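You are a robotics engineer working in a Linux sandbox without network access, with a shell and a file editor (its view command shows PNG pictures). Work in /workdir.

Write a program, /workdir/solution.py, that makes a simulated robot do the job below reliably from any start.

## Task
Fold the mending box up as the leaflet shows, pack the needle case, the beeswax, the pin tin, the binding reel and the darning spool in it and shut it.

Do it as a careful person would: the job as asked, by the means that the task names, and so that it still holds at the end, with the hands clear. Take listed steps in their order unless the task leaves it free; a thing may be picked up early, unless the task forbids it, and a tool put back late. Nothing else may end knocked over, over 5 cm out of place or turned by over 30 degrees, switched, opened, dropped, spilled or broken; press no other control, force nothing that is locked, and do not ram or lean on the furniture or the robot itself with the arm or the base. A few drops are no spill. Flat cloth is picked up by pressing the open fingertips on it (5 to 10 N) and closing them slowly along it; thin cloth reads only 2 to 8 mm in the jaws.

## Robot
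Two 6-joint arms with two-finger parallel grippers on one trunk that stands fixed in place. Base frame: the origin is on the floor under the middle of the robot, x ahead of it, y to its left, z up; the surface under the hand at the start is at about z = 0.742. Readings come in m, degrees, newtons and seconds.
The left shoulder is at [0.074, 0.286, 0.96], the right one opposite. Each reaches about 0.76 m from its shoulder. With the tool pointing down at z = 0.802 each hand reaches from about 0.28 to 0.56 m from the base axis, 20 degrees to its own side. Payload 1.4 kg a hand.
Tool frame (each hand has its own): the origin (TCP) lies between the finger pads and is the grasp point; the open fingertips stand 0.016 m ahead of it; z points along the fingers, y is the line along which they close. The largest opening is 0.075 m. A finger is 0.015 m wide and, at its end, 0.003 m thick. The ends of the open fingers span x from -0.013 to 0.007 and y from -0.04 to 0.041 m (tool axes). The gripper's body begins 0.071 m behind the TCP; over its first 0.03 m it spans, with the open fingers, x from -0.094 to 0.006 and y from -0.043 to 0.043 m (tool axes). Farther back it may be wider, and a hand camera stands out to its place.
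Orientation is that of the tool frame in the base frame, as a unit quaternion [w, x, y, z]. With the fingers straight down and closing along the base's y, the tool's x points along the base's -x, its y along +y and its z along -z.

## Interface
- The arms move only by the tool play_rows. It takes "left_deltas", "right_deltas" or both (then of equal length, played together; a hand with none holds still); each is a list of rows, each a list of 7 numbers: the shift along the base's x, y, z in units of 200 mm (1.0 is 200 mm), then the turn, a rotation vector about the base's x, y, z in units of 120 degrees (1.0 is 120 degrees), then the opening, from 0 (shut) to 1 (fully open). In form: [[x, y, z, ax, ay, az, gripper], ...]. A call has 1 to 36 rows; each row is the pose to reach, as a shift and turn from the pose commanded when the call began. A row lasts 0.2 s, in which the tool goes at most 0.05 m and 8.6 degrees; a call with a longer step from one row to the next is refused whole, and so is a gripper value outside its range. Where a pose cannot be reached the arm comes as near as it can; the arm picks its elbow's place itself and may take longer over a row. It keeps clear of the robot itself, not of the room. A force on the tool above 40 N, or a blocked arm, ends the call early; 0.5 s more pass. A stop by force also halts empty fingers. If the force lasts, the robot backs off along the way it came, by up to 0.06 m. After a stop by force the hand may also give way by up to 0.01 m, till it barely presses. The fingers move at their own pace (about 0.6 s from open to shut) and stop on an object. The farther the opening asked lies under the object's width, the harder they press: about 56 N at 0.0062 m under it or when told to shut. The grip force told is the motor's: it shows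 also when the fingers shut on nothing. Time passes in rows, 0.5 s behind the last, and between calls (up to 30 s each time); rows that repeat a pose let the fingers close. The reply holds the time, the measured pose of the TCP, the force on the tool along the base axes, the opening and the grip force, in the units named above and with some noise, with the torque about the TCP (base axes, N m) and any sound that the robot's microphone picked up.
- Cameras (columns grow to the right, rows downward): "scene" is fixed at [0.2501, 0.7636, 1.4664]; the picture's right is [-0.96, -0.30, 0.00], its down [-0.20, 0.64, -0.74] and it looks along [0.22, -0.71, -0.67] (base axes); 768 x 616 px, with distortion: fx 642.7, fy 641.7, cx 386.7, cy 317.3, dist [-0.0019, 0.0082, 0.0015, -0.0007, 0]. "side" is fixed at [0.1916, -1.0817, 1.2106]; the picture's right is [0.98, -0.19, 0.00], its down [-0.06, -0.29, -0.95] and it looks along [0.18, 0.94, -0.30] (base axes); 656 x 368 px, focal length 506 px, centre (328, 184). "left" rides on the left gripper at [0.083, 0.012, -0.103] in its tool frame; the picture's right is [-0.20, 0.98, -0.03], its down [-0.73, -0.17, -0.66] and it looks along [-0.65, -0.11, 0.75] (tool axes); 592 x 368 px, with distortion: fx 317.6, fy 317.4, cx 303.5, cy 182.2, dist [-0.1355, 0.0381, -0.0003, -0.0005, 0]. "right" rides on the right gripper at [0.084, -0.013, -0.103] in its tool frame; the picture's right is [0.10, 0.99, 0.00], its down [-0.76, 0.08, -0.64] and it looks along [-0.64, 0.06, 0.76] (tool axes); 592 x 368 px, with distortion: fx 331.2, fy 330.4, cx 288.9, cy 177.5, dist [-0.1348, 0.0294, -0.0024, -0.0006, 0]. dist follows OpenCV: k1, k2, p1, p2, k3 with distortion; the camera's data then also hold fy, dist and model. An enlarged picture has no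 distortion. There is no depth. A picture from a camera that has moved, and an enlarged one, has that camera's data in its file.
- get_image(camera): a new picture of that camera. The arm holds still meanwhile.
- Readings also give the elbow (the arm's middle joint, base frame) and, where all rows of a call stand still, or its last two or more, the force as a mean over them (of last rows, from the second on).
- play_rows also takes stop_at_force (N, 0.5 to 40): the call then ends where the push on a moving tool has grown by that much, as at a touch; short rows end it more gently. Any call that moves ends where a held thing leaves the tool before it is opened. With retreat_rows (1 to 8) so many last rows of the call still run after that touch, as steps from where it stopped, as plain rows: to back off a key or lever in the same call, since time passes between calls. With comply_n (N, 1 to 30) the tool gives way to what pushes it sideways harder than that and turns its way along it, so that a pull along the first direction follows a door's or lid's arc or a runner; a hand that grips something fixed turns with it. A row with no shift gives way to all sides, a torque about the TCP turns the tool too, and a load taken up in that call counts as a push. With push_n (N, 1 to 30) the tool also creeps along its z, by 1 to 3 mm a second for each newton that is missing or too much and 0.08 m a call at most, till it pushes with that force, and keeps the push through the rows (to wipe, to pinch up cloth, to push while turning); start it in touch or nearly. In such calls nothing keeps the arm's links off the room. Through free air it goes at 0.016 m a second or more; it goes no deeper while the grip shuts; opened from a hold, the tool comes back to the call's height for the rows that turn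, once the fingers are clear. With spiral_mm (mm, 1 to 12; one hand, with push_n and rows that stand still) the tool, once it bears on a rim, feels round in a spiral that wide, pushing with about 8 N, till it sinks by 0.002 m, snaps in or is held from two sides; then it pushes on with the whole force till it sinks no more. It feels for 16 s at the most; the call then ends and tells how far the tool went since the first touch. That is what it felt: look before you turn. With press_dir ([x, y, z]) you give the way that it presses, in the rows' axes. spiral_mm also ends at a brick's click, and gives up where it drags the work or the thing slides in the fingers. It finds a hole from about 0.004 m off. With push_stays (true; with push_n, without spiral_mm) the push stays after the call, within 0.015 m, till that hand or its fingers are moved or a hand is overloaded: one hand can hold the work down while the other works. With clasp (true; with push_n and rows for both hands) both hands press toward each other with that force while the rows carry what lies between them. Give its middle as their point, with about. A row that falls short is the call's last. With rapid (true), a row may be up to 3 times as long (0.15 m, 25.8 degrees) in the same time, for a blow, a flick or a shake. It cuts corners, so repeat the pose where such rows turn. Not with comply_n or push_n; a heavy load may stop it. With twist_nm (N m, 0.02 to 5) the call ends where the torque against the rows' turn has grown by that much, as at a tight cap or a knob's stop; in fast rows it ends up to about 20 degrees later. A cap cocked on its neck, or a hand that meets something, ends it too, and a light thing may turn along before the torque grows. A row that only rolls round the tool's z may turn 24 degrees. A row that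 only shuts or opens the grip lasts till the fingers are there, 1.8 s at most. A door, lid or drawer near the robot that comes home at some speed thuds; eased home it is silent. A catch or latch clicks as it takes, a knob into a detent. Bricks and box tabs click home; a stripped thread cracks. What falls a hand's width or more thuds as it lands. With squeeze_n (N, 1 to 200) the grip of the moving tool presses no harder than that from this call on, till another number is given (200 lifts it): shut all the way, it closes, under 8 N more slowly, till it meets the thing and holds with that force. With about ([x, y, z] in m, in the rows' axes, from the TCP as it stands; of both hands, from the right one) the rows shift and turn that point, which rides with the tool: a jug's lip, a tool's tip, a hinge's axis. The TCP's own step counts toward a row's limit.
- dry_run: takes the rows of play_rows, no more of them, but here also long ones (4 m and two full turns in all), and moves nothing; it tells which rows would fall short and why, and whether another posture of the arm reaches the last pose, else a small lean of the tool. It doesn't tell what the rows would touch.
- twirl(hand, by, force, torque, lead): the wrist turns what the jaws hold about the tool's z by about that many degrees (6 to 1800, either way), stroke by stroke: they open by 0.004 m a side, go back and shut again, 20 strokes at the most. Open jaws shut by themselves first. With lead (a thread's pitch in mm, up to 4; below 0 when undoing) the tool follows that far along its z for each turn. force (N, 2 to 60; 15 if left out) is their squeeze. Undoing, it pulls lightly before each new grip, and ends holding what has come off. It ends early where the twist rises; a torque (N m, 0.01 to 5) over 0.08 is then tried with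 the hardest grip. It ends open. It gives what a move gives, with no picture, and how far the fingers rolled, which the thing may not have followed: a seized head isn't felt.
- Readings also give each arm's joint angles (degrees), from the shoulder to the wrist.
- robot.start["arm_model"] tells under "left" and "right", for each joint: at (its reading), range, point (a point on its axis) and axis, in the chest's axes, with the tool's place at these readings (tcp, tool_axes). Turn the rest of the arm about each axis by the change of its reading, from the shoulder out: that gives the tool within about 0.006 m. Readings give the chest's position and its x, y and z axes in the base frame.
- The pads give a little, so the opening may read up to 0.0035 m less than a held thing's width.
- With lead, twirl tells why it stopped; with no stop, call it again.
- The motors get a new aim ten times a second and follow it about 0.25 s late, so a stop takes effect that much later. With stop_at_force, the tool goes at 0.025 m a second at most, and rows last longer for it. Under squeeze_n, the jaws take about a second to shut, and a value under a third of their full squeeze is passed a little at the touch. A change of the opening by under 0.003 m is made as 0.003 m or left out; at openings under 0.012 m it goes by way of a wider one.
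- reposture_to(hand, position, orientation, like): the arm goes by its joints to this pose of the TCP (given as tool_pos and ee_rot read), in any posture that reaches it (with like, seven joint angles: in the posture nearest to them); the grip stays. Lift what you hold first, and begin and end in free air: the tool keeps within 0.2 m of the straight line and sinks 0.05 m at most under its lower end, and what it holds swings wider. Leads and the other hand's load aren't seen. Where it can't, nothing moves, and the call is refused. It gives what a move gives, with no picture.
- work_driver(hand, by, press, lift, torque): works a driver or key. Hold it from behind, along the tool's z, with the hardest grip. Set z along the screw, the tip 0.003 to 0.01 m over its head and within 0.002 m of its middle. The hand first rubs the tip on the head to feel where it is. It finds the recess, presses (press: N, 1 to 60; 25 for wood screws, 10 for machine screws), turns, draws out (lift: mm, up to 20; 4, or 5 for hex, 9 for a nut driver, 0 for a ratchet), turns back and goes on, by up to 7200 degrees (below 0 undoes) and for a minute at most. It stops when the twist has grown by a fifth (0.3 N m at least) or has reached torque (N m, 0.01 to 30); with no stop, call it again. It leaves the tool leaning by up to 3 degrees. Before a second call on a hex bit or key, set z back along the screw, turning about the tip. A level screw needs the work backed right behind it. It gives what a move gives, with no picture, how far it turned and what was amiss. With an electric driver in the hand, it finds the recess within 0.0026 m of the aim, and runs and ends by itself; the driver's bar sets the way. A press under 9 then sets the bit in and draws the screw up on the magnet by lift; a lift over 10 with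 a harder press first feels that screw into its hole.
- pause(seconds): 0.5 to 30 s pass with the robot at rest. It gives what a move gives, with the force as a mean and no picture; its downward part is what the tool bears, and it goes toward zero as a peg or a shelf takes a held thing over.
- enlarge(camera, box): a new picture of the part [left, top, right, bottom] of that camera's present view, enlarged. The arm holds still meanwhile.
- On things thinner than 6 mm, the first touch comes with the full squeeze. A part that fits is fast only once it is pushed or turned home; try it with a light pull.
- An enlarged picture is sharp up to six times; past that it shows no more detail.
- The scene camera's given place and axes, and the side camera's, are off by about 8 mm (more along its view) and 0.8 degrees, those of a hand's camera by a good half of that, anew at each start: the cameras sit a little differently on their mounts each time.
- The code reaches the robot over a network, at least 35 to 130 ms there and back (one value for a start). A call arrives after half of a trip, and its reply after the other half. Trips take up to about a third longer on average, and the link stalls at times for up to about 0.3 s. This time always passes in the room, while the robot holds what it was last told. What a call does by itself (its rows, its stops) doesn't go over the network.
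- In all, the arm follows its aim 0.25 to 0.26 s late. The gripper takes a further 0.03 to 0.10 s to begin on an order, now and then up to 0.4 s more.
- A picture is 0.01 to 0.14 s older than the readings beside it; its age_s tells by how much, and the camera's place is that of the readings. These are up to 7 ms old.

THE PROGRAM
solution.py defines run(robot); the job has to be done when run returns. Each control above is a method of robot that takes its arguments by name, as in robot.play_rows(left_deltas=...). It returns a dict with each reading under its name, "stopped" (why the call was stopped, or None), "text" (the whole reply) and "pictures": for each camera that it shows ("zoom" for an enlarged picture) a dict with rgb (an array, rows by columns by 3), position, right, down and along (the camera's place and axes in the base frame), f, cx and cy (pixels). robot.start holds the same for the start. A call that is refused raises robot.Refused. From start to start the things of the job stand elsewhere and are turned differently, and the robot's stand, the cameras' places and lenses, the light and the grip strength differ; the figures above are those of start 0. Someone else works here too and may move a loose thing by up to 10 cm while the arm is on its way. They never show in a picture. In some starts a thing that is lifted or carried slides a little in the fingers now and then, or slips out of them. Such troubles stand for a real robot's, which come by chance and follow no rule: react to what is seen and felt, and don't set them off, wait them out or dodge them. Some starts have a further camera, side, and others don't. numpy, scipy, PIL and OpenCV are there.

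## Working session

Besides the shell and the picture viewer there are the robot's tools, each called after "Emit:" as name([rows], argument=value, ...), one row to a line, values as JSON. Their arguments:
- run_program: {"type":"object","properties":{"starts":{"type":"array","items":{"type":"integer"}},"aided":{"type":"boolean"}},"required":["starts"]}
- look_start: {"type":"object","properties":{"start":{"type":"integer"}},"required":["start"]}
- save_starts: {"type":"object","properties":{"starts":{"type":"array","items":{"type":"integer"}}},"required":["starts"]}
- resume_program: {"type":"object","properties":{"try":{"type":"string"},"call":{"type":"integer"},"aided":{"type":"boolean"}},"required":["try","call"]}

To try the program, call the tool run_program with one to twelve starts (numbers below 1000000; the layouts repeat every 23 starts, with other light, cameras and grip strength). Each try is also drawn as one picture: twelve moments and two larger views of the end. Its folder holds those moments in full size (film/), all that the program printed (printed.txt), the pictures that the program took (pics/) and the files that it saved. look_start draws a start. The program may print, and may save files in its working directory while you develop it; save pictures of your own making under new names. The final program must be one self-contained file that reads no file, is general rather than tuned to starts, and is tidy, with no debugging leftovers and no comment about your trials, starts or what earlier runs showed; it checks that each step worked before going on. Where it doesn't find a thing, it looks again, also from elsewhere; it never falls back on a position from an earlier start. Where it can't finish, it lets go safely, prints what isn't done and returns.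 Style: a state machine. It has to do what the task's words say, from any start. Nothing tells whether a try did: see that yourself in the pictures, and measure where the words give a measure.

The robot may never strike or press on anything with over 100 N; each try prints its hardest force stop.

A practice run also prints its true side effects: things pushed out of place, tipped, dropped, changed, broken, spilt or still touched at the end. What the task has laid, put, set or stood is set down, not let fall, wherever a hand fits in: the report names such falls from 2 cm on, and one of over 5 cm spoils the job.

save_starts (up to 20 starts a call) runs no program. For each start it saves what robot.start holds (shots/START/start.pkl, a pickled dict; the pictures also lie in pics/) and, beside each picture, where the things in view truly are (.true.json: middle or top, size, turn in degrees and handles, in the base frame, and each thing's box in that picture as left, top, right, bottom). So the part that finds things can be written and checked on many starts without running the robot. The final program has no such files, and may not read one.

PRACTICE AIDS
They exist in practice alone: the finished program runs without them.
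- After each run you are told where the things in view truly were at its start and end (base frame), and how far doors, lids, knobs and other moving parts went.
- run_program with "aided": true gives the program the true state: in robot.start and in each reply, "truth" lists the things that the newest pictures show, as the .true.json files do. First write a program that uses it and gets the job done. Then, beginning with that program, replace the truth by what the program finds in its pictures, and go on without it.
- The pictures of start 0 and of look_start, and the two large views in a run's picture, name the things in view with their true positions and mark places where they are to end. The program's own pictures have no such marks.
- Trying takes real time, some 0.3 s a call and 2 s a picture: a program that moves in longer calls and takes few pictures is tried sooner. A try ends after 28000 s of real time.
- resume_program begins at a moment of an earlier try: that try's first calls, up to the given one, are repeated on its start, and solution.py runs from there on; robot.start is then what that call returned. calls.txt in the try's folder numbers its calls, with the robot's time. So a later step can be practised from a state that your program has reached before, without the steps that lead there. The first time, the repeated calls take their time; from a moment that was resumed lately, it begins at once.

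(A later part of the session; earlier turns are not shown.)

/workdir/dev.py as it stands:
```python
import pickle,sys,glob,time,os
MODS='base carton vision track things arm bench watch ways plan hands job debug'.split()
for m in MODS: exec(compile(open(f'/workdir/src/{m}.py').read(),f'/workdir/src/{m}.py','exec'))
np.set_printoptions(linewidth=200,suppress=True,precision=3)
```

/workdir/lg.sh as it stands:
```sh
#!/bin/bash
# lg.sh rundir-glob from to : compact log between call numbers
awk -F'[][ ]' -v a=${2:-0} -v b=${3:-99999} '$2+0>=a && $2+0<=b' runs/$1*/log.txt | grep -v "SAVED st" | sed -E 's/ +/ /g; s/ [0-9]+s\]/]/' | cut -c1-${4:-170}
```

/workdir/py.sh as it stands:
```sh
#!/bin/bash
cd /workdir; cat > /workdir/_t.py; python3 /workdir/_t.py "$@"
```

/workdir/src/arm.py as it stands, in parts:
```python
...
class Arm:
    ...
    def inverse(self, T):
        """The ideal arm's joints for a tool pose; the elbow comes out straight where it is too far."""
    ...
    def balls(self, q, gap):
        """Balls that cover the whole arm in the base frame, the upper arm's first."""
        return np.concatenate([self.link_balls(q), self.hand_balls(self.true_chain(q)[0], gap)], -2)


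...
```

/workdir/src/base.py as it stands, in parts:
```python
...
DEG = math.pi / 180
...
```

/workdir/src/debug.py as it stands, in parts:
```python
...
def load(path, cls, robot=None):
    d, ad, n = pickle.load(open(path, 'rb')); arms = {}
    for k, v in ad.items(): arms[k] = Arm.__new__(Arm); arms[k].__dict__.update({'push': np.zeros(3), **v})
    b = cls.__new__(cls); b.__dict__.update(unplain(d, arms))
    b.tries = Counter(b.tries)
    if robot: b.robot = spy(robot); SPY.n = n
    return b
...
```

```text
Not done: raise the back wall, fold the wings and the flap, pack the items, shut the lid.
Trouble in trying to raise the back wall: there is no room for the hands.

start 225: the program ran to its end; ended at 1627 s after 1019 calls; force stops 0; side effects: none; picture: runs/056_start225/film.png
truly, at the start (base frame, m): mending box middle [0.409, 0.192, 0.742], turned -49.0 degrees; needle case middle [0.517, -0.211, 0.759], turned -22.0 degrees; mending box inside top [0.41, 0.193, 0.743], turned -49.0 degrees; beeswax middle [0.515, -0.129, 0.759], turned 44.0 degrees; pin tin middle [0.575, -0.125, 0.76], turned -82.0 degrees; binding reel middle [0.665, -0.204, 0.76], turned 62.0 degrees; darning spool middle [0.608, -0.204, 0.763], turned -128.0 degrees; mending box wall top middle [0.316, 0.111, 0.742], turned to -0.0 degrees (shut 90.0, open 0.0); mending box inner wall middle [0.298, 0.095, 0.742], turned to 0.0 degrees (shut 90.0, open 0.0); mending box front wall middle [0.335, 0.127, 0.742], turned to -0.0 degrees (shut 90.0, open 0.0); mending box right front ear middle [0.408, 0.041, 0.742], turned to -0.0 degrees (shut 90.0, open 0.0); mending box left front ear middle [0.259, 0.211, 0.742], turned to -0.0 degrees (shut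 90.0, open 0.0); mending box right side middle [0.483, 0.106, 0.742], turned to 0.0 degrees (shut 90.0, open 0.0); mending box left side middle [0.335, 0.277, 0.742], turned to 0.0 degrees (shut 90.0, open 0.0); mending box back wall middle [0.483, 0.256, 0.742], turned to -0.0 degrees (shut 90.0, open 0.0); notions board middle [0.573, -0.183, 0.745], turned -88.0 degrees
truly, at the end (base frame, m): mending box middle [0.372, 0.171, 0.742], turned -141.0 degrees; needle case middle [0.427, 0.176, 0.753], turned 9.0 degrees; mending box inside top [0.373, 0.17, 0.743], turned -141.0 degrees; beeswax middle [0.319, 0.163, 0.753], turned 69.0 degrees; pin tin middle [0.354, 0.118, 0.754], turned -42.0 degrees; binding reel middle [0.375, 0.168, 0.754], turned 103.0 degrees; darning spool middle [0.391, 0.22, 0.757], turned -27.0 degrees; mending box wall top middle [0.326, 0.229, 0.785], turned to 89.6 degrees (shut 90.0, open 0.0); mending box front wall middle [0.324, 0.231, 0.764], turned to 89.3 degrees (shut 90.0, open 0.0); mending box left front ear middle [0.377, 0.269, 0.764], turned to 89.5 degrees (shut 90.0, open 0.0); mending box inner wall middle [0.329, 0.226, 0.764], turned to 89.4 degrees (shut 90.0, open 0.0); mending box lid flap middle [0.331, 0.222, 0.763], turned to 84.7 degrees (shut 90.0, open 0.0); mending box right front ear middle [0.276, 0.188, 0.764], turned to 89.5 degrees (shut 90.0, open 0.0); mending box lid middle [0.377, 0.166, 0.782], turned to 94.8 degrees (shut 90.0, open 0.0); mending box left side middle [0.444, 0.228, 0.764], turned to 89.5 degrees (shut 90.0, open 0.0); mending box left lid wing middle [0.444, 0.222, 0.766], turned to 87.5 degrees (shut 90.0, open 0.0)
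truly, parts that move: mending box wall top turns from 90 (shut) to 0 (open) degrees: -0 at the start, -0 to 98.5 on the way, 89.6 at the end; mending box inner wall turns from 90 (shut) to 0 (open) degrees: 0 at the start, 0 to 108.9 on the way, 89.4 at the end; mending box front wall turns from 90 (shut) to 0 (open) degrees: -0 at the start, -0.4 to 90.8 on the way, 89.3 at the end; mending box right front ear turns from 90 (shut) to 0 (open) degrees: -0 at the start, -7.5 to 152.3 on the way, 89.5 at the end; mending box left front ear turns from 90 (shut) to 0 (open) degrees: -0 at the start, -20.1 to 155 on the way, 89.5 at the end; mending box right side turns from 90 (shut) to 0 (open) degrees: 0 at the start, -0.3 to 144.5 on the way, 89.4 at the end; mending box left side turns from 90 (shut) to 0 (open) degrees: 0 at the start, 0 to 144.9 on the way, 89.5 at the end; mending box back wall turns from 90 (shut) to 0 (open) degrees: -0 at the start, -12.8 to 90.6 on the way, 87.2 at the end
The box is folded, packed and shut.

start 226: the program ran to its end; ended at 1323 s after 814 calls; force stops 0; side effects: none; picture: runs/056_start226/film.png
truly, at the start (base frame, m): mending box middle [0.388, 0.129, 0.747], turned -101.0 degrees; needle case middle [0.606, -0.18, 0.763], turned -46.0 degrees; mending box inside top [0.39, 0.128, 0.748], turned -101.0 degrees; beeswax middle [0.555, -0.248, 0.763], turned -33.0 degrees; pin tin middle [0.486, -0.229, 0.764], turned 47.0 degrees; binding reel middle [0.425, -0.123, 0.764], turned -127.0 degrees; darning spool middle [0.509, -0.139, 0.768], turned 8.0 degrees; mending box front wall middle [0.292, 0.147, 0.747], turned to -0.0 degrees (shut 90.0, open 0.0); mending box wall top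 middle [0.267, 0.152, 0.747], turned to -0.0 degrees (shut 90.0, open 0.0); mending box inner wall middle [0.243, 0.157, 0.747], turned to 0.0 degrees (shut 90.0, open 0.0); mending box right front ear middle [0.268, 0.037, 0.747], turned to -0.0 degrees (shut 90.0, open 0.0); mending box right side middle [0.367, 0.018, 0.747], turned to 0.0 degrees (shut 90.0, open 0.0); mending box left front ear middle [0.312, 0.259, 0.747], turned to -0.0 degrees (shut 90.0, open 0.0); mending box left side middle [0.41, 0.24, 0.747], turned to 0.0 degrees (shut 90.0, open 0.0); mending box back wall middle [0.485, 0.11, 0.747], turned to -0.0 degrees (shut 90.0, open 0.0); mending box right back ear middle [0.463, -0.001, 0.747], turned to 0.0 degrees (shut 90.0, open 0.0)
truly, at the end (base frame, m): mending box middle [0.371, 0.204, 0.747], turned -146.0 degrees; needle case middle [0.606, -0.182, 0.763], turned -45.0 degrees; mending box inside top [0.372, 0.203, 0.748], turned -146.0 degrees; beeswax middle [0.555, -0.25, 0.763], turned -32.0 degrees; pin tin middle [0.487, -0.232, 0.764], turned 48.0 degrees; binding reel middle [0.424, -0.126, 0.764], turned -127.0 degrees; darning spool middle [0.508, -0.142, 0.768], turned 9.0 degrees; mending box wall top middle [0.33, 0.266, 0.79], turned to 80.1 degrees (shut 90.0, open 0.0); mending box front wall middle [0.328, 0.268, 0.768], turned to 89.4 degrees (shut 90.0, open 0.0); mending box inner wall middle [0.332, 0.263, 0.77], turned to 98.8 degrees (shut 90.0, open 0.0); mending box right front ear middle [0.276, 0.23, 0.769], turned to 89.5 degrees (shut 90.0, open 0.0); mending box left front ear middle [0.384, 0.302, 0.769], turned to 89.5 degrees (shut 90.0, open 0.0); mending box right side middle [0.294, 0.154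, 0.768], turned to 89.0 degrees (shut 90.0, open 0.0); mending box left side middle [0.448, 0.255, 0.768], turned to 88.8 degrees (shut 90.0, open 0.0); mending box right back ear middle [0.355, 0.107, 0.768], turned to 92.6 degrees (shut 90.0, open 0.0); mending box left back ear middle [0.468, 0.18, 0.769], turned to 88.7 degrees (shut 90.0, open 0.0)
truly, parts that move: mending box front wall turns from 90 (shut) to 0 (open) degrees: -0 at the start, -0 to 91.7 on the way, 89.4 at the end; mending box wall top turns from 90 (shut) to 0 (open) degrees: -0 at the start, -0 to 98.5 on the way, 80.1 at the end; mending box inner wall turns from 90 (shut) to 0 (open) degrees: 0 at the start, 0 to 109.3 on the way, 98.8 at the end; mending box right front ear turns from 90 (shut) to 0 (open) degrees: -0 at the start, -9.7 to 149 on the way, 89.5 at the end; mending box right side turns from 90 (shut) to 0 (open) degrees: 0 at the start, 0 to 142 on the way, 89 at the end; mending box left front ear turns from 90 (shut) to 0 (open) degrees: -0 at the start, -15.6 to 154.9 on the way, 89.5 at the end; mending box left side turns from 90 (shut) to 0 (open) degrees: 0 at the start, -0.1 to 144.5 on the way, 88.8 at the end; mending box back wall turns from 90 (shut) to 0 (open) degrees: -0 at the start, -1.5 to 84.8 on the way, 34.5 at the end
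Not done: pack the items, shut the lid.
Trouble in trying to pack the items: the needle case has been moved.

start 227: the program ran to its end; ended at 1996 s after 1151 calls; force stops 0; side effects: none; picture: runs/056_start227/film.png
truly, at the start (base frame, m): mending box middle [0.35, 0.143, 0.74], turned -74.0 degrees; needle case middle [0.394, -0.136, 0.756], turned 169.0 degrees; mending box inside top [0.351, 0.143, 0.741], turned -74.0 degrees; beeswax middle [0.368, -0.085, 0.757], turned 19.0 degrees; pin tin middle [0.448, -0.064, 0.758], turned 161.0 degrees; binding reel middle [0.544, -0.154, 0.758], turned 10.0 degrees; darning spool middle [0.461, -0.145, 0.762], turned 82.0 degrees; mending box front wall middle [0.255, 0.116, 0.74], turned to -0.0 degrees (shut 90.0, open 0.0); mending box wall top middle [0.231, 0.109, 0.74], turned to -0.0 degrees (shut 90.0, open 0.0); mending box inner wall middle [0.208, 0.103, 0.74], turned to -0.0 degrees (shut 90.0, open 0.0); mending box right front ear middle [0.284, 0.007, 0.74], turned to -0.0 degrees (shut 90.0, open 0.0); mending box right side middle [0.381, 0.034, 0.74], turned to 0.0 degrees (shut 90.0, open 0.0); mending box left front ear middle [0.223, 0.224, 0.74], turned to -0.0 degrees (shut 90.0, open 0.0); mending box left side middle [0.319, 0.252, 0.74], turned to 0.0 degrees (shut 90.0, open 0.0); mending box back wall middle [0.444, 0.17, 0.74], turned to -0.0 degrees (shut 90.0, open 0.0); mending box right back ear middle [0.474, 0.061, 0.74], turned to 0.0 degrees (shut 90.0, open 0.0)
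truly, at the end (base frame, m): mending box middle [0.393, 0.262, 0.74], turned -138.0 degrees; needle case middle [0.396, -0.142, 0.756], turned 170.0 degrees; mending box inside top [0.394, 0.261, 0.742], turned -138.0 degrees; beeswax middle [0.369, -0.092, 0.757], turned 20.0 degrees; pin tin middle [0.449, -0.069, 0.758], turned 163.0 degrees; binding reel middle [0.547, -0.157, 0.758], turned 12.0 degrees; darning spool middle [0.464, -0.15, 0.762], turned 84.0 degrees; mending box wall top middle [0.324, 0.338, 0.777], turned to 54.7 degrees (shut 90.0, open 0.0); mending box inner wall middle [0.339, 0.322, 0.784], turned to 63.0 degrees (shut 90.0, open 0.0); mending box front wall middle [0.332, 0.329, 0.757], turned to 52.1 degrees (shut 90.0, open 0.0); mending box right front ear middle [0.294, 0.273, 0.763], turned to 87.3 degrees (shut 90.0, open 0.0); mending box left front ear middle [0.392, 0.361, 0.763], turned to 89.3 degrees (shut 90.0, open 0.0); mending box right side middle [0.324, 0.2, 0.762], turned to 86.0 degrees (shut 90.0, open 0.0); mending box left side middle [0.461, 0.325, 0.762], turned to 86.7 degrees (shut 90.0, open 0.0); mending box right back ear middle [0.39, 0.163, 0.763], turned to 95.0 degrees (shut 90.0, open 0.0); mending box left back ear middle [0.493, 0.254, 0.763], turned to 88.3 degrees (shut 90.0, open 0.0)
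truly, parts that move: mending box front wall turns from 90 (shut) to 0 (open) degrees: -0 at the start, -0.5 to 90.9 on the way, 52.1 at the end; mending box wall top turns from 90 (shut) to 0 (open) degrees: -0 at the start, -0 to 98.6 on the way, 54.7 at the end; mending box inner wall turns from 90 (shut) to 0 (open) degrees: -0 at the start, -0 to 110.6 on the way, 63 at the end; mending box right front ear turns from 90 (shut) to 0 (open) degrees: -0 at the start, -12.8 to 147.2 on the way, 87.3 at the end; mending box right side turns from 90 (shut) to 0 (open) degrees: 0 at the start, 0 to 143.1 on the way, 86 at the end; mending box left front ear turns from 90 (shut) to 0 (open) degrees: -0 at the start, -20.4 to 157.9 on the way, 89.3 at the end; mending box left side turns from 90 (shut) to 0 (open) degrees: 0 at the start, 0 to 145 on the way, 86.7 at the end; mending box back wall turns from 90 (shut) to 0 (open) degrees: -0 at the start, -1.2 to 3.4 on the way, -0 at the end
Not done: lock the front wall, press the tabs home, raise the back wall, fold the wings and the flap, pack the items, shut the lid.
Trouble in trying to lock the front wall: the move was cut short: stopped in row 6 (right hand): the arm was blocked; the commanded pose is now the measured one.
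Trouble in trying to lock the front wall: the move was cut short: stopped in row 5 (right hand): the arm was blocked; the commanded pose is now the measured one.
```

```bash
cd /workdir; for d in runs/056_*; do echo "## $d"; grep -h "STUCK" $d/log.txt | cut -c1-150; done; ./lg.sh 056_start223 100 200 220
```

```text
## runs/056_start216
[110 202s] STUCK raise the side walls the right hand fell short
[734 1231s] STUCK fold the wings and the flap no free way for the right arm
[739 1270s] STUCK fold the wings and the flap no free way for the right arm
[744 1308s] STUCK fold the wings and the flap no free way for the right arm
[749 1347s] STUCK fold the wings and the flap no free way for the right arm
[757 1389s] STUCK fold the wings and the flap no free way for the right arm
## runs/056_start217
## runs/056_start218
## runs/056_start219
## runs/056_start220
## runs/056_start221
## runs/056_start222
[766 1225s] STUCK fold the wings and the flap there is no room for the hands
[768 1225s] STUCK fold the wings and the flap there is no room for the hands
[770 1225s] STUCK fold the wings and the flap there is no room for the hands
[772 1225s] STUCK fold the wings and the flap there is no room for the hands
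[774 1225s] STUCK fold the wings and the flap there is no room for the hands
## runs/056_start223
[76 137s] STUCK raise the side walls the right hand fell short
[79 140s] STUCK clear the hands the left hand fell short
[82 144s] STUCK clear the hands the left hand fell short
[91 162s] STUCK raise the side walls the right hand fell short
[100 182s] STUCK raise the side walls the right hand fell short
[109 200s] STUCK raise the side walls the right hand fell short
[112 204s] STUCK clear the hands the left hand fell short
[117 209s] STUCK clear the hands the right hand fell short
[122 214s] STUCK clear the hands the right hand fell short
[127 219s] STUCK clear the hands the right hand fell short
[132 224s] STUCK clear the hands the right hand fell short
[135 227s] STUCK clear the hands the left hand fell short
[138 231s] STUCK clear the hands the left hand fell short
## runs/056_start224
[613 1001s] STUCK raise the back wall there is no room for the hands
[615 1001s] STUCK raise the back wall there is no room for the hands
[617 1001s] STUCK raise the back wall there is no room for the hands
[619 1001s] STUCK raise the back wall there is no room for the hands
## runs/056_start225
## runs/056_start226
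[784 1269s] STUCK pack the items the needle case has been moved
[791 1281s] STUCK pack the items the needle case has been moved
[798 1293s] STUCK pack the items the needle case has been moved
[805 1306s] STUCK pack the items the needle case has been moved
[812 1318s] STUCK pack the items the needle case has been moved
## runs/056_start227
[635 1104s] STUCK lock the front wall the move was cut short: stopped in row 6 (right hand): the arm was blocked; the commanded pose is now the measur
[729 1261s] STUCK lock the front wall the move was cut short: stopped in row 6 (right hand): the arm was blocked; the commanded pose is now the measur
[819 1419s] STUCK lock the front wall the move was cut short: stopped in row 6 (right hand): the arm was blocked; the commanded pose is now the measur
[912 1573s] STUCK lock the front wall the move was cut short: stopped in row 5 (right hand): the arm was blocked; the commanded pose is now the measur
[1000 1723s] STUCK lock the front wall the move was cut short: stopped in row 5 (right hand): the arm was blocked; the commanded pose is now the measu
[1092 1878s] STUCK lock the front wall the move was cut short: stopped in row 5 (right hand): the arm was blocked; the commanded pose is now the measu
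[100] REPLY ['right hand out of reach, approached as far as the arm can: row 27 (row 27: the arm would meet the other arm; short by 0.012 m and 1.0 degrees)']
[100] STUCK raise the side walls the right hand fell short
[108] survey (0.404 0.316 12) 934 1.00 ERR 0.3mm 0.0 
[109] REPLY ['right hand out of reach, approached as far as the arm can: row 27 (row 27: the arm would meet the other arm; short by 0.011 m and 1.0 degrees)']
[109] STUCK raise the side walls the right hand fell short
[112] REPLY ['left hand out of reach, approached as far as the arm can: row 2 (row 2: the arm would meet the other arm; short by 0.004 m and 0.0 degrees)']
[112] STUCK clear the hands the left hand fell short
[116] REPLY ['right hand out of reach, approached as far as the arm can: row 1 (row 1: the arm would meet the other arm; short by 0.005 m and 0.0 degrees)']
[117] REPLY ['right hand out of reach, approached as far as the arm can: row 1 (row 1: the arm would meet the other arm; short by 0.012 m and 0.0 degrees)']
[117] STUCK clear the hands the right hand fell short
[122] REPLY ['right hand out of reach, approached as far as the arm can: row 3 (row 3: the arm would meet the other arm; short by 0.009 m and 0.0 degrees)']
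[122] STUCK clear the hands the right hand fell short
[127] REPLY ['right hand out of reach, approached as far as the arm can: row 1 (row 1: the arm would meet the other arm; short by 0.007 m and 0.0 degrees)']
[127] STUCK clear the hands the right hand fell short
[132] REPLY ['right hand out of reach, approached as far as the arm can: row 2 (row 2: the arm would meet the other arm; short by 0.012 m and 0.0 degrees)']
[132] STUCK clear the hands the right hand fell short
[135] REPLY ['left hand out of reach, approached as far as the arm can: row 2 (row 2: the arm would meet the other arm; short by 0.003 m and 0.0 degrees)']
[135] STUCK clear the hands the left hand fell short
[138] REPLY ['left hand out of reach, approached as far as the arm can: row 2 (row 2: the arm would meet the other arm; short by 0.005 m and 0.0 degrees)']
[138] STUCK clear the hands the left hand fell short
[141] REPLY ['left hand out of reach, approached as far as the arm can: row 2 (row 2: the arm would meet the other arm; short by 0.008 m and 0.0 degrees)']
[142] END | TRUE [0.405, 0.317, 0.732] 12.0 0 
```

```bash
cd /workdir && cat src/arm.py
```

```text
# ---------------------------------------------------------------------------------------------
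# The arms
# ---------------------------------------------------------------------------------------------

OPEN = 0.075
TIP = vec(0, 0, 0.016)
JOINTS = [0, 1, 3, 4, 5, 6]
LINKS, FINGERS, PADS = 16, 50, 36  # how many balls cover the arm's links, the fingers, and their front halves
FRICTION = vec(0.13, 0.22, 0.22, 0.15, 0.15, 0.18) * DEG
STIFFNESS = vec(80, 80, 80, 10, 10, 10)
MOST_LEAN = 23 * DEG  # a joint that is sent much farther than it can go counts as blocked
GIVE = 0.45 * MM  # how far the fingertips yield to each newton without the readings showing it
# What calibration finds: joint zeros, mount tilt, mount shift, camera turn, camera shift, wrist give.
ERROR_USUAL = np.r_[np.zeros(6), 0, -1.2 * DEG, np.zeros(9), 0.4 * DEG]
ERROR_SPREAD = np.r_[vec(1.5, 1.5, 1.2, 2.5, 2.5, 3, 0.3, 0.4) * DEG, [0.015] * 3, [0.4 * DEG] * 3, [0.005] * 3, 0.15 * DEG]


def tip_at(R, tip):
    """Tool pose with the point between the fingertips at `tip`."""
    return pose(R, np.asarray(tip, float) - R @ TIP)


def slanted(out, angle):
    """Direction at this angle from the vertical toward `out`."""
    return out * np.sin(angle)[..., None] + UP * np.cos(angle)[..., None]


class Arm:
    """One arm: its joints, the errors of its readings, and what it was last told. Takes arrays of postures."""

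    def __init__(self, side, start):
        model, chest = start['arm_model'][side], np.array(start['chest position'])
        at, p = np.array(model['at'])[JOINTS] * DEG, np.array(model['point'])[JOINTS] + chest
        self.side, self.mirror = side, -np.sign(model['axis'][0][2])
        self.low, self.high = (np.array(model['range'])[JOINTS] + (1.5, -1.5)).T * DEG
        self.low[[2, 4]], self.high[4] = (27 * DEG, 12 * DEG), 168 * DEG
        self.base, out = vec(*p[0, :2], p[1, 2]), level_axes(-self.mirror * at[0])[0]
        self.lengths = np.linalg.norm([p[1] - self.base, p[2] - p[1], p[3] - p[2], np.cross(p[4] - p[3], model['axis'][JOINTS[4]])], axis=1)
        self.crank = at[1] + at[2] - math.atan2((p[3] - p[2]) @ out, (p[3] - p[2])[2])
        self.hand = np.zeros(3)
        self.hand = apply(inv(self.chain(at)[0]), model['tcp'] + chest)
        self.errors = ERROR_USUAL.copy()
        self.read(start)
        self.mount = inv(self.reading) @ View(start['pictures'][side]).T
        self.shape = self.hand_shape()
        self.gap = min(self.width, OPEN)
        self.restart()

    def read(self, reply):
        if self.side + '_tool_pos' in reply:
            w, x, y, z = reply[self.side + '_ee_rot']
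            self.reading = pose(Rot.from_quat([x, y, z, w]).as_matrix(), reply[self.side + '_tool_pos'])
            self.q = self.inverse(self.reading)
            self.force = np.array(reply.get(self.side + '_mean force', reply[self.side + '_contact_force']))
            self.width = reply[self.side + '_grip_width']

    def restart(self):
        """Take the present reading as what was last commanded."""
        self.command, self.goal = self.reading.copy(), self.q.copy()
        self.slip, self.bias, self.push = np.zeros(6), np.zeros(3), np.zeros(3)

    def chain(self, q):
        """Tool pose, and a point and the axis of each joint, of the ideal arm."""
        q, m = np.moveaxis(q, -1, 0), self.mirror
        out, across = level_axes(-m * q[0])
        pitch = q[1] + q[2] + q[3]
        ahead, over = slanted(out, pitch), slanted(out, pitch - math.pi / 2)
        links = [0 * out, out, slanted(out, q[1]), slanted(out, q[1] + q[2] - self.crank), ahead, 0 * out]
        points = self.base + np.cumsum(np.stack(links, -2) * np.r_[0, self.lengths, 0][:, None], -2)
        z = ahead * np.sin(q[4])[..., None] - m * across * np.cos(q[4])[..., None]
        x = m * np.cross(z, over) * np.sin(q[5])[..., None] - over * np.cos(q[5])[..., None]
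        T = np.zeros(z.shape[:-1] + (4, 4)) + np.eye(4)
        T[..., :3, :3] = np.stack([x, np.cross(z, x), z], -1)
        T[..., :3, 3] = points[..., 5, :] + T[..., :3, :3] @ self.hand
        return T, points, np.stack([0 * out - m * UP, across, across, across, m * over, -m * z], -2)

    def inverse(self, T):
        """The ideal arm's joints for a tool pose; the elbow comes out straight where it is too far."""
        x, z, m = T[..., :3, 0], T[..., :3, 2], self.mirror
        wrist = T[..., :3, 3] - T[..., :3, :3] @ self.hand - self.base
        yaw = np.arctan2(wrist[..., 1], wrist[..., 0])
        out, across = level_axes(yaw)
        pitch = np.arctan2((z * out).sum(-1), z[..., 2]) % (2 * math.pi)
        over = slanted(out, pitch - math.pi / 2)
        shoulder, upper, fore, last = self.lengths
        r, h = (wrist * out).sum(-1) - shoulder - last * np.sin(pitch), wrist[..., 2] - last * np.cos(pitch)
        elbow = np.arccos(np.clip((r * r + h * h - upper ** 2 - fore ** 2) / (2 * upper * fore), -1, 1))
        rise = np.arctan2(r, h) - np.arctan2(fore * np.sin(elbow), upper + fore * np.cos(elbow))
        return np.stack([-m * yaw, rise, elbow + self.crank, pitch - rise - elbow - self.crank, np.arccos(np.clip(-m * (z * across).sum(-1), -1, 1)),
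                         np.arctan2(m * (x * np.cross(z, over)).sum(-1), -(x * over).sum(-1))], -1)

    def faults(self, q, errors=None):
        """By how much the real joints differ from their readings, and the real mount from the ideal one."""
        e = self.errors if errors is None else errors
        pitch, load = q[..., 1:4].sum(-1), np.zeros(q.shape)
        load[..., 3], load[..., 4] = 1.3 * np.sin(pitch), -0.55 * np.cos(q[..., 4]) * np.cos(pitch)
        return e[:6] + e[17] * load + 0.08 * DEG * np.tanh(load / 0.05), shifted(turn_about(self.base - 0.04 * UP, vec(e[6], e[7], 0), 1), e[8:11])

    def true_chain(self, q, errors=None):
        """The chain of the real arm, at joint readings q."""
        off, M = self.faults(q, errors)
        T, points, axes = self.chain(q + off)
        return M @ T, apply(M, points), axes @ M[:3, :3].T

    def reach(self, T):
        """The joint readings at which the real tool has this pose."""
        q = self.inverse(inv(self.faults(self.q)[1]) @ T)
        return q - self.faults(q - self.faults(q)[0])[0]

    def spare(self, q):
        """How far the joints are from their limits."""
        return np.minimum(q - self.low, self.high - q).min(-1)

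    def camera(self, q, errors=None):
        e = self.errors if errors is None else errors
        return self.true_chain(q, e)[0] @ self.mount @ pose(rot(e[11:14]), e[14:17])

    @property
    def T(self):
        return self.true_chain(self.q)[0]

    @property
    def aim(self):
        return self.true_chain(self.goal)[0]

    @property
    def tip(self):
        return apply(self.T, TIP)

    def lean(self, q, push):
        """How far each joint must be sent beyond q for the fingertips to push with this force."""
        T, points, axes = self.chain(q)
        tip = T[..., :3, :3] @ TIP + T[..., :3, 3]
        return (np.cross(axes, tip[..., None, :] - points) * push[..., None, :]).sum(-1) / STIFFNESS

    def hand_shape(self):
        """Balls that cover the shut hand: x, y, z and radius in the tool frame, and which way each goes as it opens."""
        balls = []
        for back, radius, across in ((2, 2, (4, 0, -5)), (8, 2.5, (4, -3, -10)), (16, 3, (3, -6, -15)), (25, 4, (2, -9, -20)),
                                     (36, 6, (0, -13, -26)), (49, 9, (-3, -18, -33)), (63, 12, (-6, -25, -44)),
                                     (79, 14, (-8, -32, -56, -80))):
            balls += [(x, m * radius, 16 - back, radius, m) for x in across for m in (1, -1)]
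        balls += [(x, y, -82, 13, 0) for x in (-6, -31, -57, -82) for y in (-31, 0, 31)]
        balls += [(-44, 0, z, 31, 0) for z in (-112, -140, -168)] + [(-80, 0, -103, 14, 0)]
        lens = self.mount[:3, 3] / MM - 12 * self.mount[:3, 2]
        balls += [(*(lens + t * (vec(-16, 0, -122) - lens)), 18 if t == 0 else 8, 0) for t in np.arange(0, 1, 0.17)]
        return np.array(balls) * (MM, MM, MM, MM, 0.5)

    def hand_balls(self, T, gap):
        local = self.shape[:, :3] + np.multiply.outer(gap, self.shape[:, 4:] * (0, 1, 0))
        P = local @ np.swapaxes(T[..., :3, :3], -1, -2) + T[..., None, :3, 3]
        return np.concatenate([P, 0 * P[..., :1] + self.shape[:, 3:4]], -1)

    def link_balls(self, q):
        _, p, axes = self.true_chain(q)
        p, axes = np.moveaxis(p, -2, 0), np.moveaxis(axes, -2, 0)
        bulge = 0.05 * np.cross(p[3] - p[2], axes[2]) / self.lengths[2]
        links = [(p[j] + t * (p[j + 1] - p[j]), 0.048) for j in (1, 2) for t in np.linspace(0, 1, 6)]
        links += [(p[2] + t * (p[3] - p[2]) + (1 - t) * bulge, 0.04) for t in (0.25, 0.5)]
        links += [(p[4] + 0.06 * self.mirror * axes[4], 0.038), ((p[3] + p[4]) / 2 + 0.02 * self.mirror * axes[4], 0.04)]
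        return np.stack([np.concatenate([P, 0 * P[..., :1] + radius], -1) for P, radius in links], -2)

    def balls(self, q, gap):
        """Balls that cover the whole arm in the base frame, the upper arm's first."""
        return np.concatenate([self.link_balls(q), self.hand_balls(self.true_chain(q)[0], gap)], -2)


class Rig:
    """Moves one or both arms along paths of joint readings."""

    def __init__(self, robot):
        self.robot = robot
        self.left, self.right = self.arms = [Arm(side, robot.start) for side in ('left', 'right')]
        self.clicks = 0
        self.source = None  # while an item is held: the arm, and the way by which it was picked up

    def other(self, arm):
        return self.right if arm is self.left else self.left

    def take(self, reply):
        for arm in self.arms:
            arm.read(reply)
        self.clicks += sum(line.count('click') for line in reply['text'].splitlines() if 'heard' in line)
        return reply

    def play(self, tracks, speed=0.15, spin=35, **options):
        """tracks: for each arm equally many (joint readings, opening, push); speed in m/s, spin in degrees/s."""
        keys = {arm: np.array([np.r_[key] for key in [(arm.goal, arm.gap, arm.push)] + track]) for arm, track in tracks.items()}
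        spans = []
        for arm, K in keys.items():
            P = [arm.chain(k[:6])[0] for k in K]
            halfway = [arm.chain(k[:6])[0] for k in (K[1:] + K[:-1]) / 2]
            steps = 2.1 * np.array([np.maximum(apart(a, m), apart(m, b)) for a, m, b in zip(P, halfway, P[1:])])
            change = np.abs(np.diff(K, axis=0))
            spans += [steps[:, 0] / speed, steps[:, 1] / DEG / spin, change[:, :6].max(1) / DEG / 45,
                      change[:, 6] / min(0.1, 2 * speed), change[:, 7:].max(1) / 12]
        clock = np.r_[0, np.cumsum(np.max(spans, 0) + 1e-6)]
        times = np.linspace(0, clock[-1], int(clock[-1] / 0.2) + 2)[1:]
        for part in np.array_split(times, (len(times) + 33) // 34):
            self.send({arm: np.array([np.interp(part, clock, k) for k in K.T]).T for arm, K in keys.items()}, options)

    def send(self, steps, options):
        """Play the steps. Card that parts from a finger ends a call, which is no reason not to go on."""
        for _ in range(5):
            sent = {arm: self.rows(arm, S) for arm, S in steps.items()}
            reply = self.take(self.robot.play_rows(**{arm.side + '_deltas': [row for row, _ in rows] for arm, rows in sent.items()}, **options))
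            short = dict(re.findall(r'(left|right) hand out of reach\D*(\d+)', reply['text']))
            if short and not reply['stopped']:
                last = min(map(int, short.values())) - 1
                for arm, S in steps.items():
                    arm.command, arm.goal, arm.gap, arm.push = sent[arm][last][1], S[last, :6], S[last, 6], S[last, 7:]
                    if arm.side in short:
                        arm.restart()
                raise Stuck('the %s hand fell short' % min(short))
            if not reply['stopped']:
                return
            parted = re.search(r'row (\d+).*held thing', reply['stopped'])
            if self.source or not parted:
                break
            for arm in self.arms:
                S = steps.get(arm, np.r_[arm.goal, arm.gap, arm.push][None])
                arm.command, steps[arm] = arm.reading.copy(), np.vstack([S[int(parted[1]):], S[-1], S[-1]])
            count = max(map(len, steps.values()))
            steps = {arm: np.resize(S, (count, S.shape[1])) for arm, S in steps.items()}
        for arm in self.arms:
            arm.restart()
        raise Stuck('the move was cut short: %s' % reply['stopped'])

    @staticmethod
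    def rows(arm, steps):
        """Rows for play_rows and their poses, leading each joint by the angle that friction and the push hold it back."""
        rows, first = [], arm.command
        for step in steps:
            arm.slip = np.clip(arm.slip + (step[:6] - arm.goal) / (0.2 * DEG), -1, 1)
            arm.goal, arm.gap, arm.push = step[:6], step[6], step[7:]
            lean = arm.lean(arm.goal, arm.push)
            T = shifted(arm.chain(arm.goal + arm.slip * FRICTION + lean / max(1, np.abs(lean).max() / MOST_LEAN))[0], arm.bias)
            far, turn = apart(arm.command, T)
            arm.command = T = blend(arm.command, T, 1 / max(1, far / 0.049, turn / DEG / 8.5))
            row = np.r_[(T[:3, 3] - first[:3, 3]) / 0.2, rotvec(T[:3, :3] @ first[:3, :3].T) / DEG / 120, np.clip(arm.gap / OPEN, 0, 1)]
            rows.append((row.tolist(), T))
        return rows

    def trace(self, paths):
        """Joint tracks for straight moves through (tool pose, opening, push) stations."""
        paths = {arm: [(arm.aim, arm.gap, arm.push)] + list(path) for arm, path in paths.items()}
        tracks = {arm: [(arm.goal,)] for arm in paths}
        for i in range(1, len(next(iter(paths.values())))):
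            far, turn = np.max([apart(path[i - 1][0], path[i][0]) for path in paths.values()], 0)
            count = int(max(far / 0.012, turn / DEG / 5)) + 1
            for arm, path in paths.items():
                (A, a, f), (B, b, g) = path[i - 1], path[i]
                for t in np.arange(1, count + 1) / count:
                    q = arm.reach(blend(A, B, t))
                    if arm.spare(q) < 0:
                        raise Stuck('the %s hand cannot reach' % arm.side)
                    tracks[arm].append((q, a + t * (b - a), f + t * (g - f)))
        return {arm: track[1:] for arm, track in tracks.items()}

    def follow(self, paths, speed=0.1, **options):
        self.play(self.trace(paths), speed, **options)

    def move(self, arm, *poses, gap=None, push=np.zeros(3), speed=0.1, **options):
        self.follow({arm: [(T, arm.gap if gap is None else gap, push) for T in poses or [arm.aim]]}, speed, **options)

    def settle(self, *arms, within=0.7 * MM, free=None):
        """Nudge the hands until they stand where they were sent. `free` gives the directions in which a hand in touch can move."""
        axes = {arm: np.array((free or {}).get(arm, np.eye(3))) for arm in arms}
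        for gain in (0.8, 0.7, 0.6, 0.6):
            off = {arm: axes[arm] @ (apply(arm.aim, TIP) - arm.tip) @ axes[arm] for arm in arms}
            off = {arm: d for arm, d in off.items() if np.linalg.norm(d) > within}
            if not off:
                return
            for arm, d in off.items():
                arm.bias = np.clip(arm.bias + gain * d, -0.015, 0.015)
            self.play({arm: [(arm.goal, arm.gap, arm.push)] for arm in off})
```

```bash
cd /workdir && ./lg.sh 056_start223 0 99 200; ./lg.sh 056_start216 85 120 200 | grep -v "  \. "; ./py.sh <<'EOF'
from dev import *
import dev
for f in sorted(glob.glob('runs/056_start223/ck_stuck*.pkl'),key=lambda f:int(f.split('stuck')[1][:-4]))+['runs/056_start216/ck_stuck110.pkl']:
    b=load(f,Job)
    def gap(nom):
        B=[]
        for a in b.arms:
            e=a.errors.copy()
            if nom: a.errors=0*e
            B.append(a.balls(a.inverse(a.command),a.gap)); a.errors=e
        D=cdist(B[0][:,:3],B[1][:,:3])-B[0][:,3:]-B[1][:,3]
        i,j=np.unravel_index(D.argmin(),D.shape); return round(D.min()*1000),i,j
    print(f[-12:],gap(0),gap(1),[np.round(a.q/DEG) for a in b.arms])
print(len(b.left.shape)+16)
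EOF
```

```text
[3] blank scene 467 1.0
[5] register scene 467 1.0
[7] register side 466 1.0
[38] cal left 9 [1.07 0.66 0.66 0.58 0.49 0.57 0.49 0.45 0.46] [ 0.36 0.3 1.02 6.26 1.49 -0.85 0.54 -0.39] [31.79 -7.4 4.66] [0.1 0.26 0.25] [ 0. -3.39 -0.57]
[62] cal right 11 [1.03 0.34 0.9 0.58 0.38 0.54 0.45 0.79 0.7 0.37 0.57] [ 0.34 1.34 0.69 -1.13 1.16 -0.04 0.51 -0.82] [-0.49 0.75 9.45] [ 0.03 -0.16 -0.13] [ 0.35 -3.17 -6.2 ]
[75] items 5
[75] SAVED raise_side
[76] REPLY ['right hand out of reach, approached as far as the arm can: row 27 (row 27: the arm would meet the other arm; short by 0.011 m and 1.0 degrees)']
[76] STUCK raise the side walls the right hand fell short
[76] SAVED clear_hands
[79] REPLY ['left hand out of reach, approached as far as the arm can: row 2 (row 2: the arm would meet the other arm; short by 0.005 m and 0.0 degrees)']
[79] STUCK clear the hands the left hand fell short
[82] REPLY ['left hand out of reach, approached as far as the arm can: row 2 (row 2: the arm would meet the other arm; short by 0.006 m and 0.0 degrees)']
[82] STUCK clear the hands the left hand fell short
[90] survey (0.404 0.316 12) 934 1.00 ERR 0.3mm 0.0 
[91] REPLY ['right hand out of reach, approached as far as the arm can: row 27 (row 27: the arm would meet the other arm; short by 0.008 m and 1.0 degrees)']
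[91] STUCK raise the side walls the right hand fell short
[99] survey (0.404 0.316 12) 934 1.00 ERR 0.3mm 0.0 
[91] survey (0.411 0.275 22) rearR=2 931 1.00 ERR 0.6mm 0.0 
[94] == ear_lift left ear=rearR flip=-1 follow=0.35 0.69
[98] glance 879 0.99 ERR 0.6mm 0.0 
[106] . lift err [ 1.4 -1.88 -2.28] F 3.5 w 30.7 rearR=64/68
[110] REPLY ['right hand out of reach, approached as far as the arm can: row 3 (row 3: the arm would meet the other arm; short by 0.005 m and 0.0 degrees)']
[110] STUCK raise the side walls the right hand fell short
[110] SAVED clear_hands
[111] REPLY ['left hand out of reach, approached as far as the arm can: row 1 (row 1: the arm would meet the other arm; short by 0.008 m and 0.0 degrees)']
[116] astray right [8.14 0.42] [0. 0. 0.]
[120] survey (0.412 0.274 21) rearR=30 930 1.00 ERR 0.5mm 0.7 
[120] place [ 0.46 0.28 13.61] 0.66 2.41 0.07
[120] == towing left ear=rearR tilt=0 flip=-1 0.87
_stuck76.pkl (-4, np.int64(33), np.int64(11)) (3, np.int64(27), np.int64(11)) [array([ 21., -28., 114.,  70.,  90.,  -1.]), array([ 65.,  67.,  49.,  29.,  91., -47.])]
_stuck79.pkl (-2, np.int64(33), np.int64(11)) (5, np.int64(27), np.int64(11)) [array([ 21., -28., 113.,  71.,  90.,  -0.]), array([ 65.,  67.,  49.,  29.,  91., -47.])]
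_stuck82.pkl (-3, np.int64(33), np.int64(11)) (4, np.int64(21), np.int64(11)) [array([ 23., -28., 113.,  71.,  90.,   1.]), array([ 65.,  67.,  49.,  29.,  91., -47.])]
_stuck91.pkl (-3, np.int64(33), np.int64(11)) (4, np.int64(27), np.int64(11)) [array([ 21., -29., 114.,  69.,  89.,  -1.]), array([ 64.,  68.,  48.,  29.,  90., -47.])]
stuck100.pkl (-4, np.int64(33), np.int64(11)) (3, np.int64(27), np.int64(11)) [array([ 22., -29., 114.,  70.,  90.,  -0.]), array([ 65.,  68.,  47.,  30.,  91., -46.])]
stuck109.pkl (-3, np.int64(33), np.int64(11)) (3, np.int64(27), np.int64(11)) [array([ 22., -29., 114.,  71.,  91.,   1.]), array([ 65.,  65.,  54.,  26.,  91., -46.])]
stuck112.pkl (-1, np.int64(33), np.int64(11)) (5, np.int64(27), np.int64(11)) [array([ 23., -28., 114.,  71.,  91.,   1.]), array([ 65.,  65.,  53.,  26.,  90., -46.])]
stuck117.pkl (-3, np.int64(33), np.int64(11)) (2, np.int64(27), np.int64(11)) [array([ 22., -28., 114.,  70.,  90.,  -1.]), array([ 65.,  65.,  53.,  26.,  90., -46.])]
stuck122.pkl (-5, np.int64(45), np.int64(11)) (1, np.int64(33), np.int64(11)) [array([ 21., -29., 113.,  71.,  89.,  -1.]), array([ 65.,  59.,  60.,  26.,  90., -46.])]
stuck127.pkl (-6, np.int64(45), np.int64(11)) (2, np.int64(33), np.int64(11)) [array([ 22., -29., 113.,  72.,  89.,  -0.]), array([ 65.,  59.,  60.,  26.,  91., -47.])]
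stuck132.pkl (-7, np.int64(51), np.int64(11)) (2, np.int64(45), np.int64(11)) [array([ 21., -28., 113.,  71.,  89.,  -1.]), array([ 65.,  56.,  63.,  26.,  91., -47.])]
stuck135.pkl (-1, np.int64(51), np.int64(11)) (8, np.int64(39), np.int64(11)) [array([ 22., -29., 113.,  72.,  90.,  -0.]), array([ 65.,  56.,  63.,  26.,  91., -47.])]
stuck138.pkl (0, np.int64(51), np.int64(11)) (7, np.int64(39), np.int64(11)) [array([ 21., -28., 112.,  72.,  90.,  -1.]), array([ 65.,  56.,  63.,  26.,  91., -47.])]
stuck110.pkl (13, np.int64(27), np.int64(11)) (10, np.int64(27), np.int64(11)) [array([ 23., -26., 113.,  70.,  90.,   1.]), array([ 64.,  69.,  43.,  46.,  91., -92.])]
88
```

```bash
cd /workdir && for d in runs/052_* runs/056_*; do grep -h " cal " $d/log.txt | sed -E 's/ +/ /g; s/^\[[0-9]+ [0-9]+s\] cal//; s/\[[^]]*\]//' | awk -v d=${d: -3} '{printf "%s %s\n", d, $0}' | cut -c1-110; done
```

```text
207  left 11  [ 0.1 1.25 0.07 1.94 -0.27 -2.86 -0.04 -1.27] [ 6.15 -12.81 -5.51] [ 0.11 -0.18 -0.04] [-2.28 1.
207  right 10  [-0.49 1.94 -0.65 -2.12 -0.84 0.17 0.3 -1.63] [-15.5 -13.75 -4.39] [ 0.44 0.08 -0.04] [6.66 5.7
208  left 11  [ 0.23 0.73 0.56 1.5 -0.17 2.7 -0.08 -1.32] [ 5.03 5.11 -3.93] [ 0.45 -0.15 -0.25] [ 1.34 -2.7 -
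208  right 11  [-0.59 1.86 0.71 1.38 -0.9 -0.47 0.1 -1.55] [3.61 1.85 2. ] [-0.46 -0.22 -0.13] [-3.38 0.91 3.5
209  left 11  [-0.16 1.27 0.22 1.13 1.47 -1.43 -0.11 -1.34] [ 15.44 -11.41 -9.65] [ 0.36 0.03 -0. ] [ 2.41 -3.
209  right 11  [ 0.37 1.05 0.36 0.84 -0.51 -0.43 0.09 -0.88] [ 21.86 -10.36 -7.38] [-0.07 -0.1 -0.01] [-4.82 -
211  left 11  [-0.27 0.58 0.12 1.5 -0.4 0.7 0.04 -0.69] [1.73 2.44 6.08] [-0.07 -0.1 -0.08] [-0.01 -1.46 4.21]
211  right 11  [ 0.29 2.35 -0.06 1.58 0.3 -0.96 -0.04 -1.65] [ 6.6 -0.25 7.51] [-0.21 -0.37 -0.23] [-1.24 5.73
212  left 11  [-1.17 0.66 0.11 -1.69 -0.56 -0.4 0.31 -0.86] [-29.08 1.81 -4.26] [0.25 0.36 0.37] [-2.3 0.8 0.6
212  right 10  [ 0.2 1.72 -0.31 -0.32 -2.76 0.08 0.04 -1.47] [-13.65 -1.72 -5.19] [ 0.58 -0.12 -0.21] [4.19 0.
213  left 11  [ 0.24 1.4 0.08 5.69 -0.76 2.22 -0.23 -1.21] [31.21 2.61 -3.54] [-0.07 0.07 0.12] [-5.67 2.17 -0
213  right 11  [-0.26 1.5 -0.13 -3.42 0.85 -0.13 0.12 -1.11] [-11.41 -0.94 6.21] [-0.18 -0.03 -0.12] [5.02 2.7
214  left 10  [ 0.76 0.99 -0.5 0.03 0.02 4.17 -0.01 -1.03] [ 2.11 10.77 1.43] [0.14 0.44 0.21] [ 0.76 -1.78 -9
214  right 11  [-0.86 1.24 -1.19 -1.49 -0.14 2.35 -0.01 -0.99] [-14.89 5.07 -1.35] [ 0. -0.1 -0.01] [ 0.24 -1.
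215  left 11  [-0.51 1.04 0.44 -1.77 -0.34 0.94 -0.03 -1.36] [-1.91 1.02 1.62] [-0.15 -0.34 -0.24] [-4.28 2.33
215  right 11  [-0.04 1.91 -0.39 -3.61 -0.75 -4.66 -0.04 -1.31] [-9.94 0.58 5.03] [0.51 0.32 0.18] [-2.18 -3.2
216  left 11  [ 0.45 0.42 0.86 2.59 -0.86 -0.56 -0. -0.63] [ 16.1 -12.28 -1.38] [-0.16 0.24 0.17] [ 1.84 -0.96
216  right 11  [-0.33 0.4 0.18 0.83 0.25 -3.45 0.19 -0.35] [ -0.5 -13.1 -3.16] [-0.05 0.04 0.02] [-3.8 -0.56 -
217  left 11  [ 0.31 0.2 0.89 -1.79 1.41 1.95 -0.12 -0.78] [ 6.28 -9.92 -2.64] [0.04 0.26 0.14] [ 2.1 -1.56 -0
217  right 11  [-0.64 1.59 -0.28 -5.53 -0.46 -1.83 0.3 -0.61] [-12.92 -6.29 2.96] [-0.23 0.39 0.24] [ 1.81 -0.
218  left 11  [-0.91 1.05 0.26 -3.15 -0.73 0.15 -0.13 -0.85] [-19.13 -3.96 12.27] [-0.31 -0.11 -0.11] [ 1.27 -
218  right 11  [ 0.15 0.91 -0.37 2.87 -1.37 -4.52 0.01 -0.75] [10.27 -6.03 4.39] [-0.38 0.14 -0.08] [5.23 2.55
219  left 11  [ 0.73 1.31 0.45 1.42 0.68 -2.76 -0.28 -1.35] [ -6.55 -10.69 6.32] [-0. 0.03 0.03] [ 2.53 2.52 -
219  right 11  [-0.57 1.19 -0.03 1.98 0.54 -2.65 -0.14 -1.39] [-15.89 -5.54 3.59] [0.24 0.3 0.15] [-0.29 -0.22
220  left 11  [-0.39 -0.23 0.25 -3.92 -0.4 1.73 0.07 -0.09] [-12.47 6.06 3.94] [0.06 0.23 0.13] [ 0.51 -0.48 -
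220  right 11  [ 0.63 1.73 -0.24 -0.45 1.27 0.69 0.53 -0.89] [3.86 6.24 5.83] [-0.12 -0.62 -0.47] [-1.37 -1.56
221  left 11  [ 0.23 1.1 0.14 -1.83 0.64 -3.02 0.13 -1.15] [ -6.66 -17.13 -5.72] [-0.1 -0.47 -0.18] [-4.97 1.9
221  right 11  [-0.22 1.15 -0.3 0.71 -0.88 2.91 0.08 -0.85] [ 1. -19.47 -6.03] [0.35 0.02 0. ] [2.75 3.16 3.77
222  left 11  [-0.57 1.02 0.42 -0.2 -2.25 -3.34 0.04 -1.39] [ 1.95 -11.26 -0.25] [0.18 0.06 0.21] [-4.61 -5.08
222  right 11  [-0.2 0.78 0.16 1.02 0.58 -2.83 -0.08 -0.78] [ 3.48 -9.04 -0.41] [0.88 0.36 0.22] [ 0.35 -0.97 
223  left 9  [ 0.36 0.3 1.02 6.26 1.49 -0.85 0.54 -0.39] [31.79 -7.4 4.66] [0.1 0.26 0.25] [ 0. -3.39 -0.57]
223  right 11  [ 0.34 1.34 0.69 -1.13 1.16 -0.04 0.51 -0.82] [-0.49 0.75 9.45] [ 0.03 -0.16 -0.13] [ 0.35 -3.1
224  left 11  [-0.39 0.43 0.87 -4.06 -2.97 2.74 0.11 -0.71] [ 0.08 6.93 -4.93] [-0.01 0.09 -0.07] [ 4.55 -2.08
224  right 11  [-0.82 1.35 0.23 2.6 -2.43 -4.75 -0.15 -0.82] [21.74 -2.39 -6.77] [ 0.33 -0.18 -0.27] [ 3.49 -3
225  left 11  [-0.59 0.95 0.15 0.09 -1.29 1.29 0.13 -1.24] [ 7.81 -8.93 -7.03] [-0.45 -0.26 -0.22] [-0.92 -2.7
225  right 11  [-0.31 1.87 0.16 1.91 -1.82 0.67 0.19 -1.37] [ 19.43 -14.25 -3.93] [ 0.31 -0.06 0.01] [-3.34 -6
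226  left 11  [ 0.13 0.85 0.1 1.97 -1.27 -0.89 0.22 -1.14] [16.76 -0.07 -4.84] [ 0.17 -0. 0.05] [ -0.98 0.86 -
226  right 11  [ 0.18 1.3 0.06 1.33 2. -3.14 0.02 -1.07] [11.93 0.64 -1.37] [-0.24 0.46 0.22] [4.2 1.52 4.82]
227  left 10  [ 1.09 0.9 -0.25 -0.25 1.5 -0.56 -0.19 -0.84] [ 2.78 9.07 -2.76] [-0.38 0.41 0.34] [ 0.45 -0.05 
227  right 10  [-0.13 0.9 0.48 0.36 1.09 -0.3 0.18 -0.78] [ 1.85 10.02 1.34] [ 0.2 -0.11 -0.2 ] [ 5.39 1.24 -2
```

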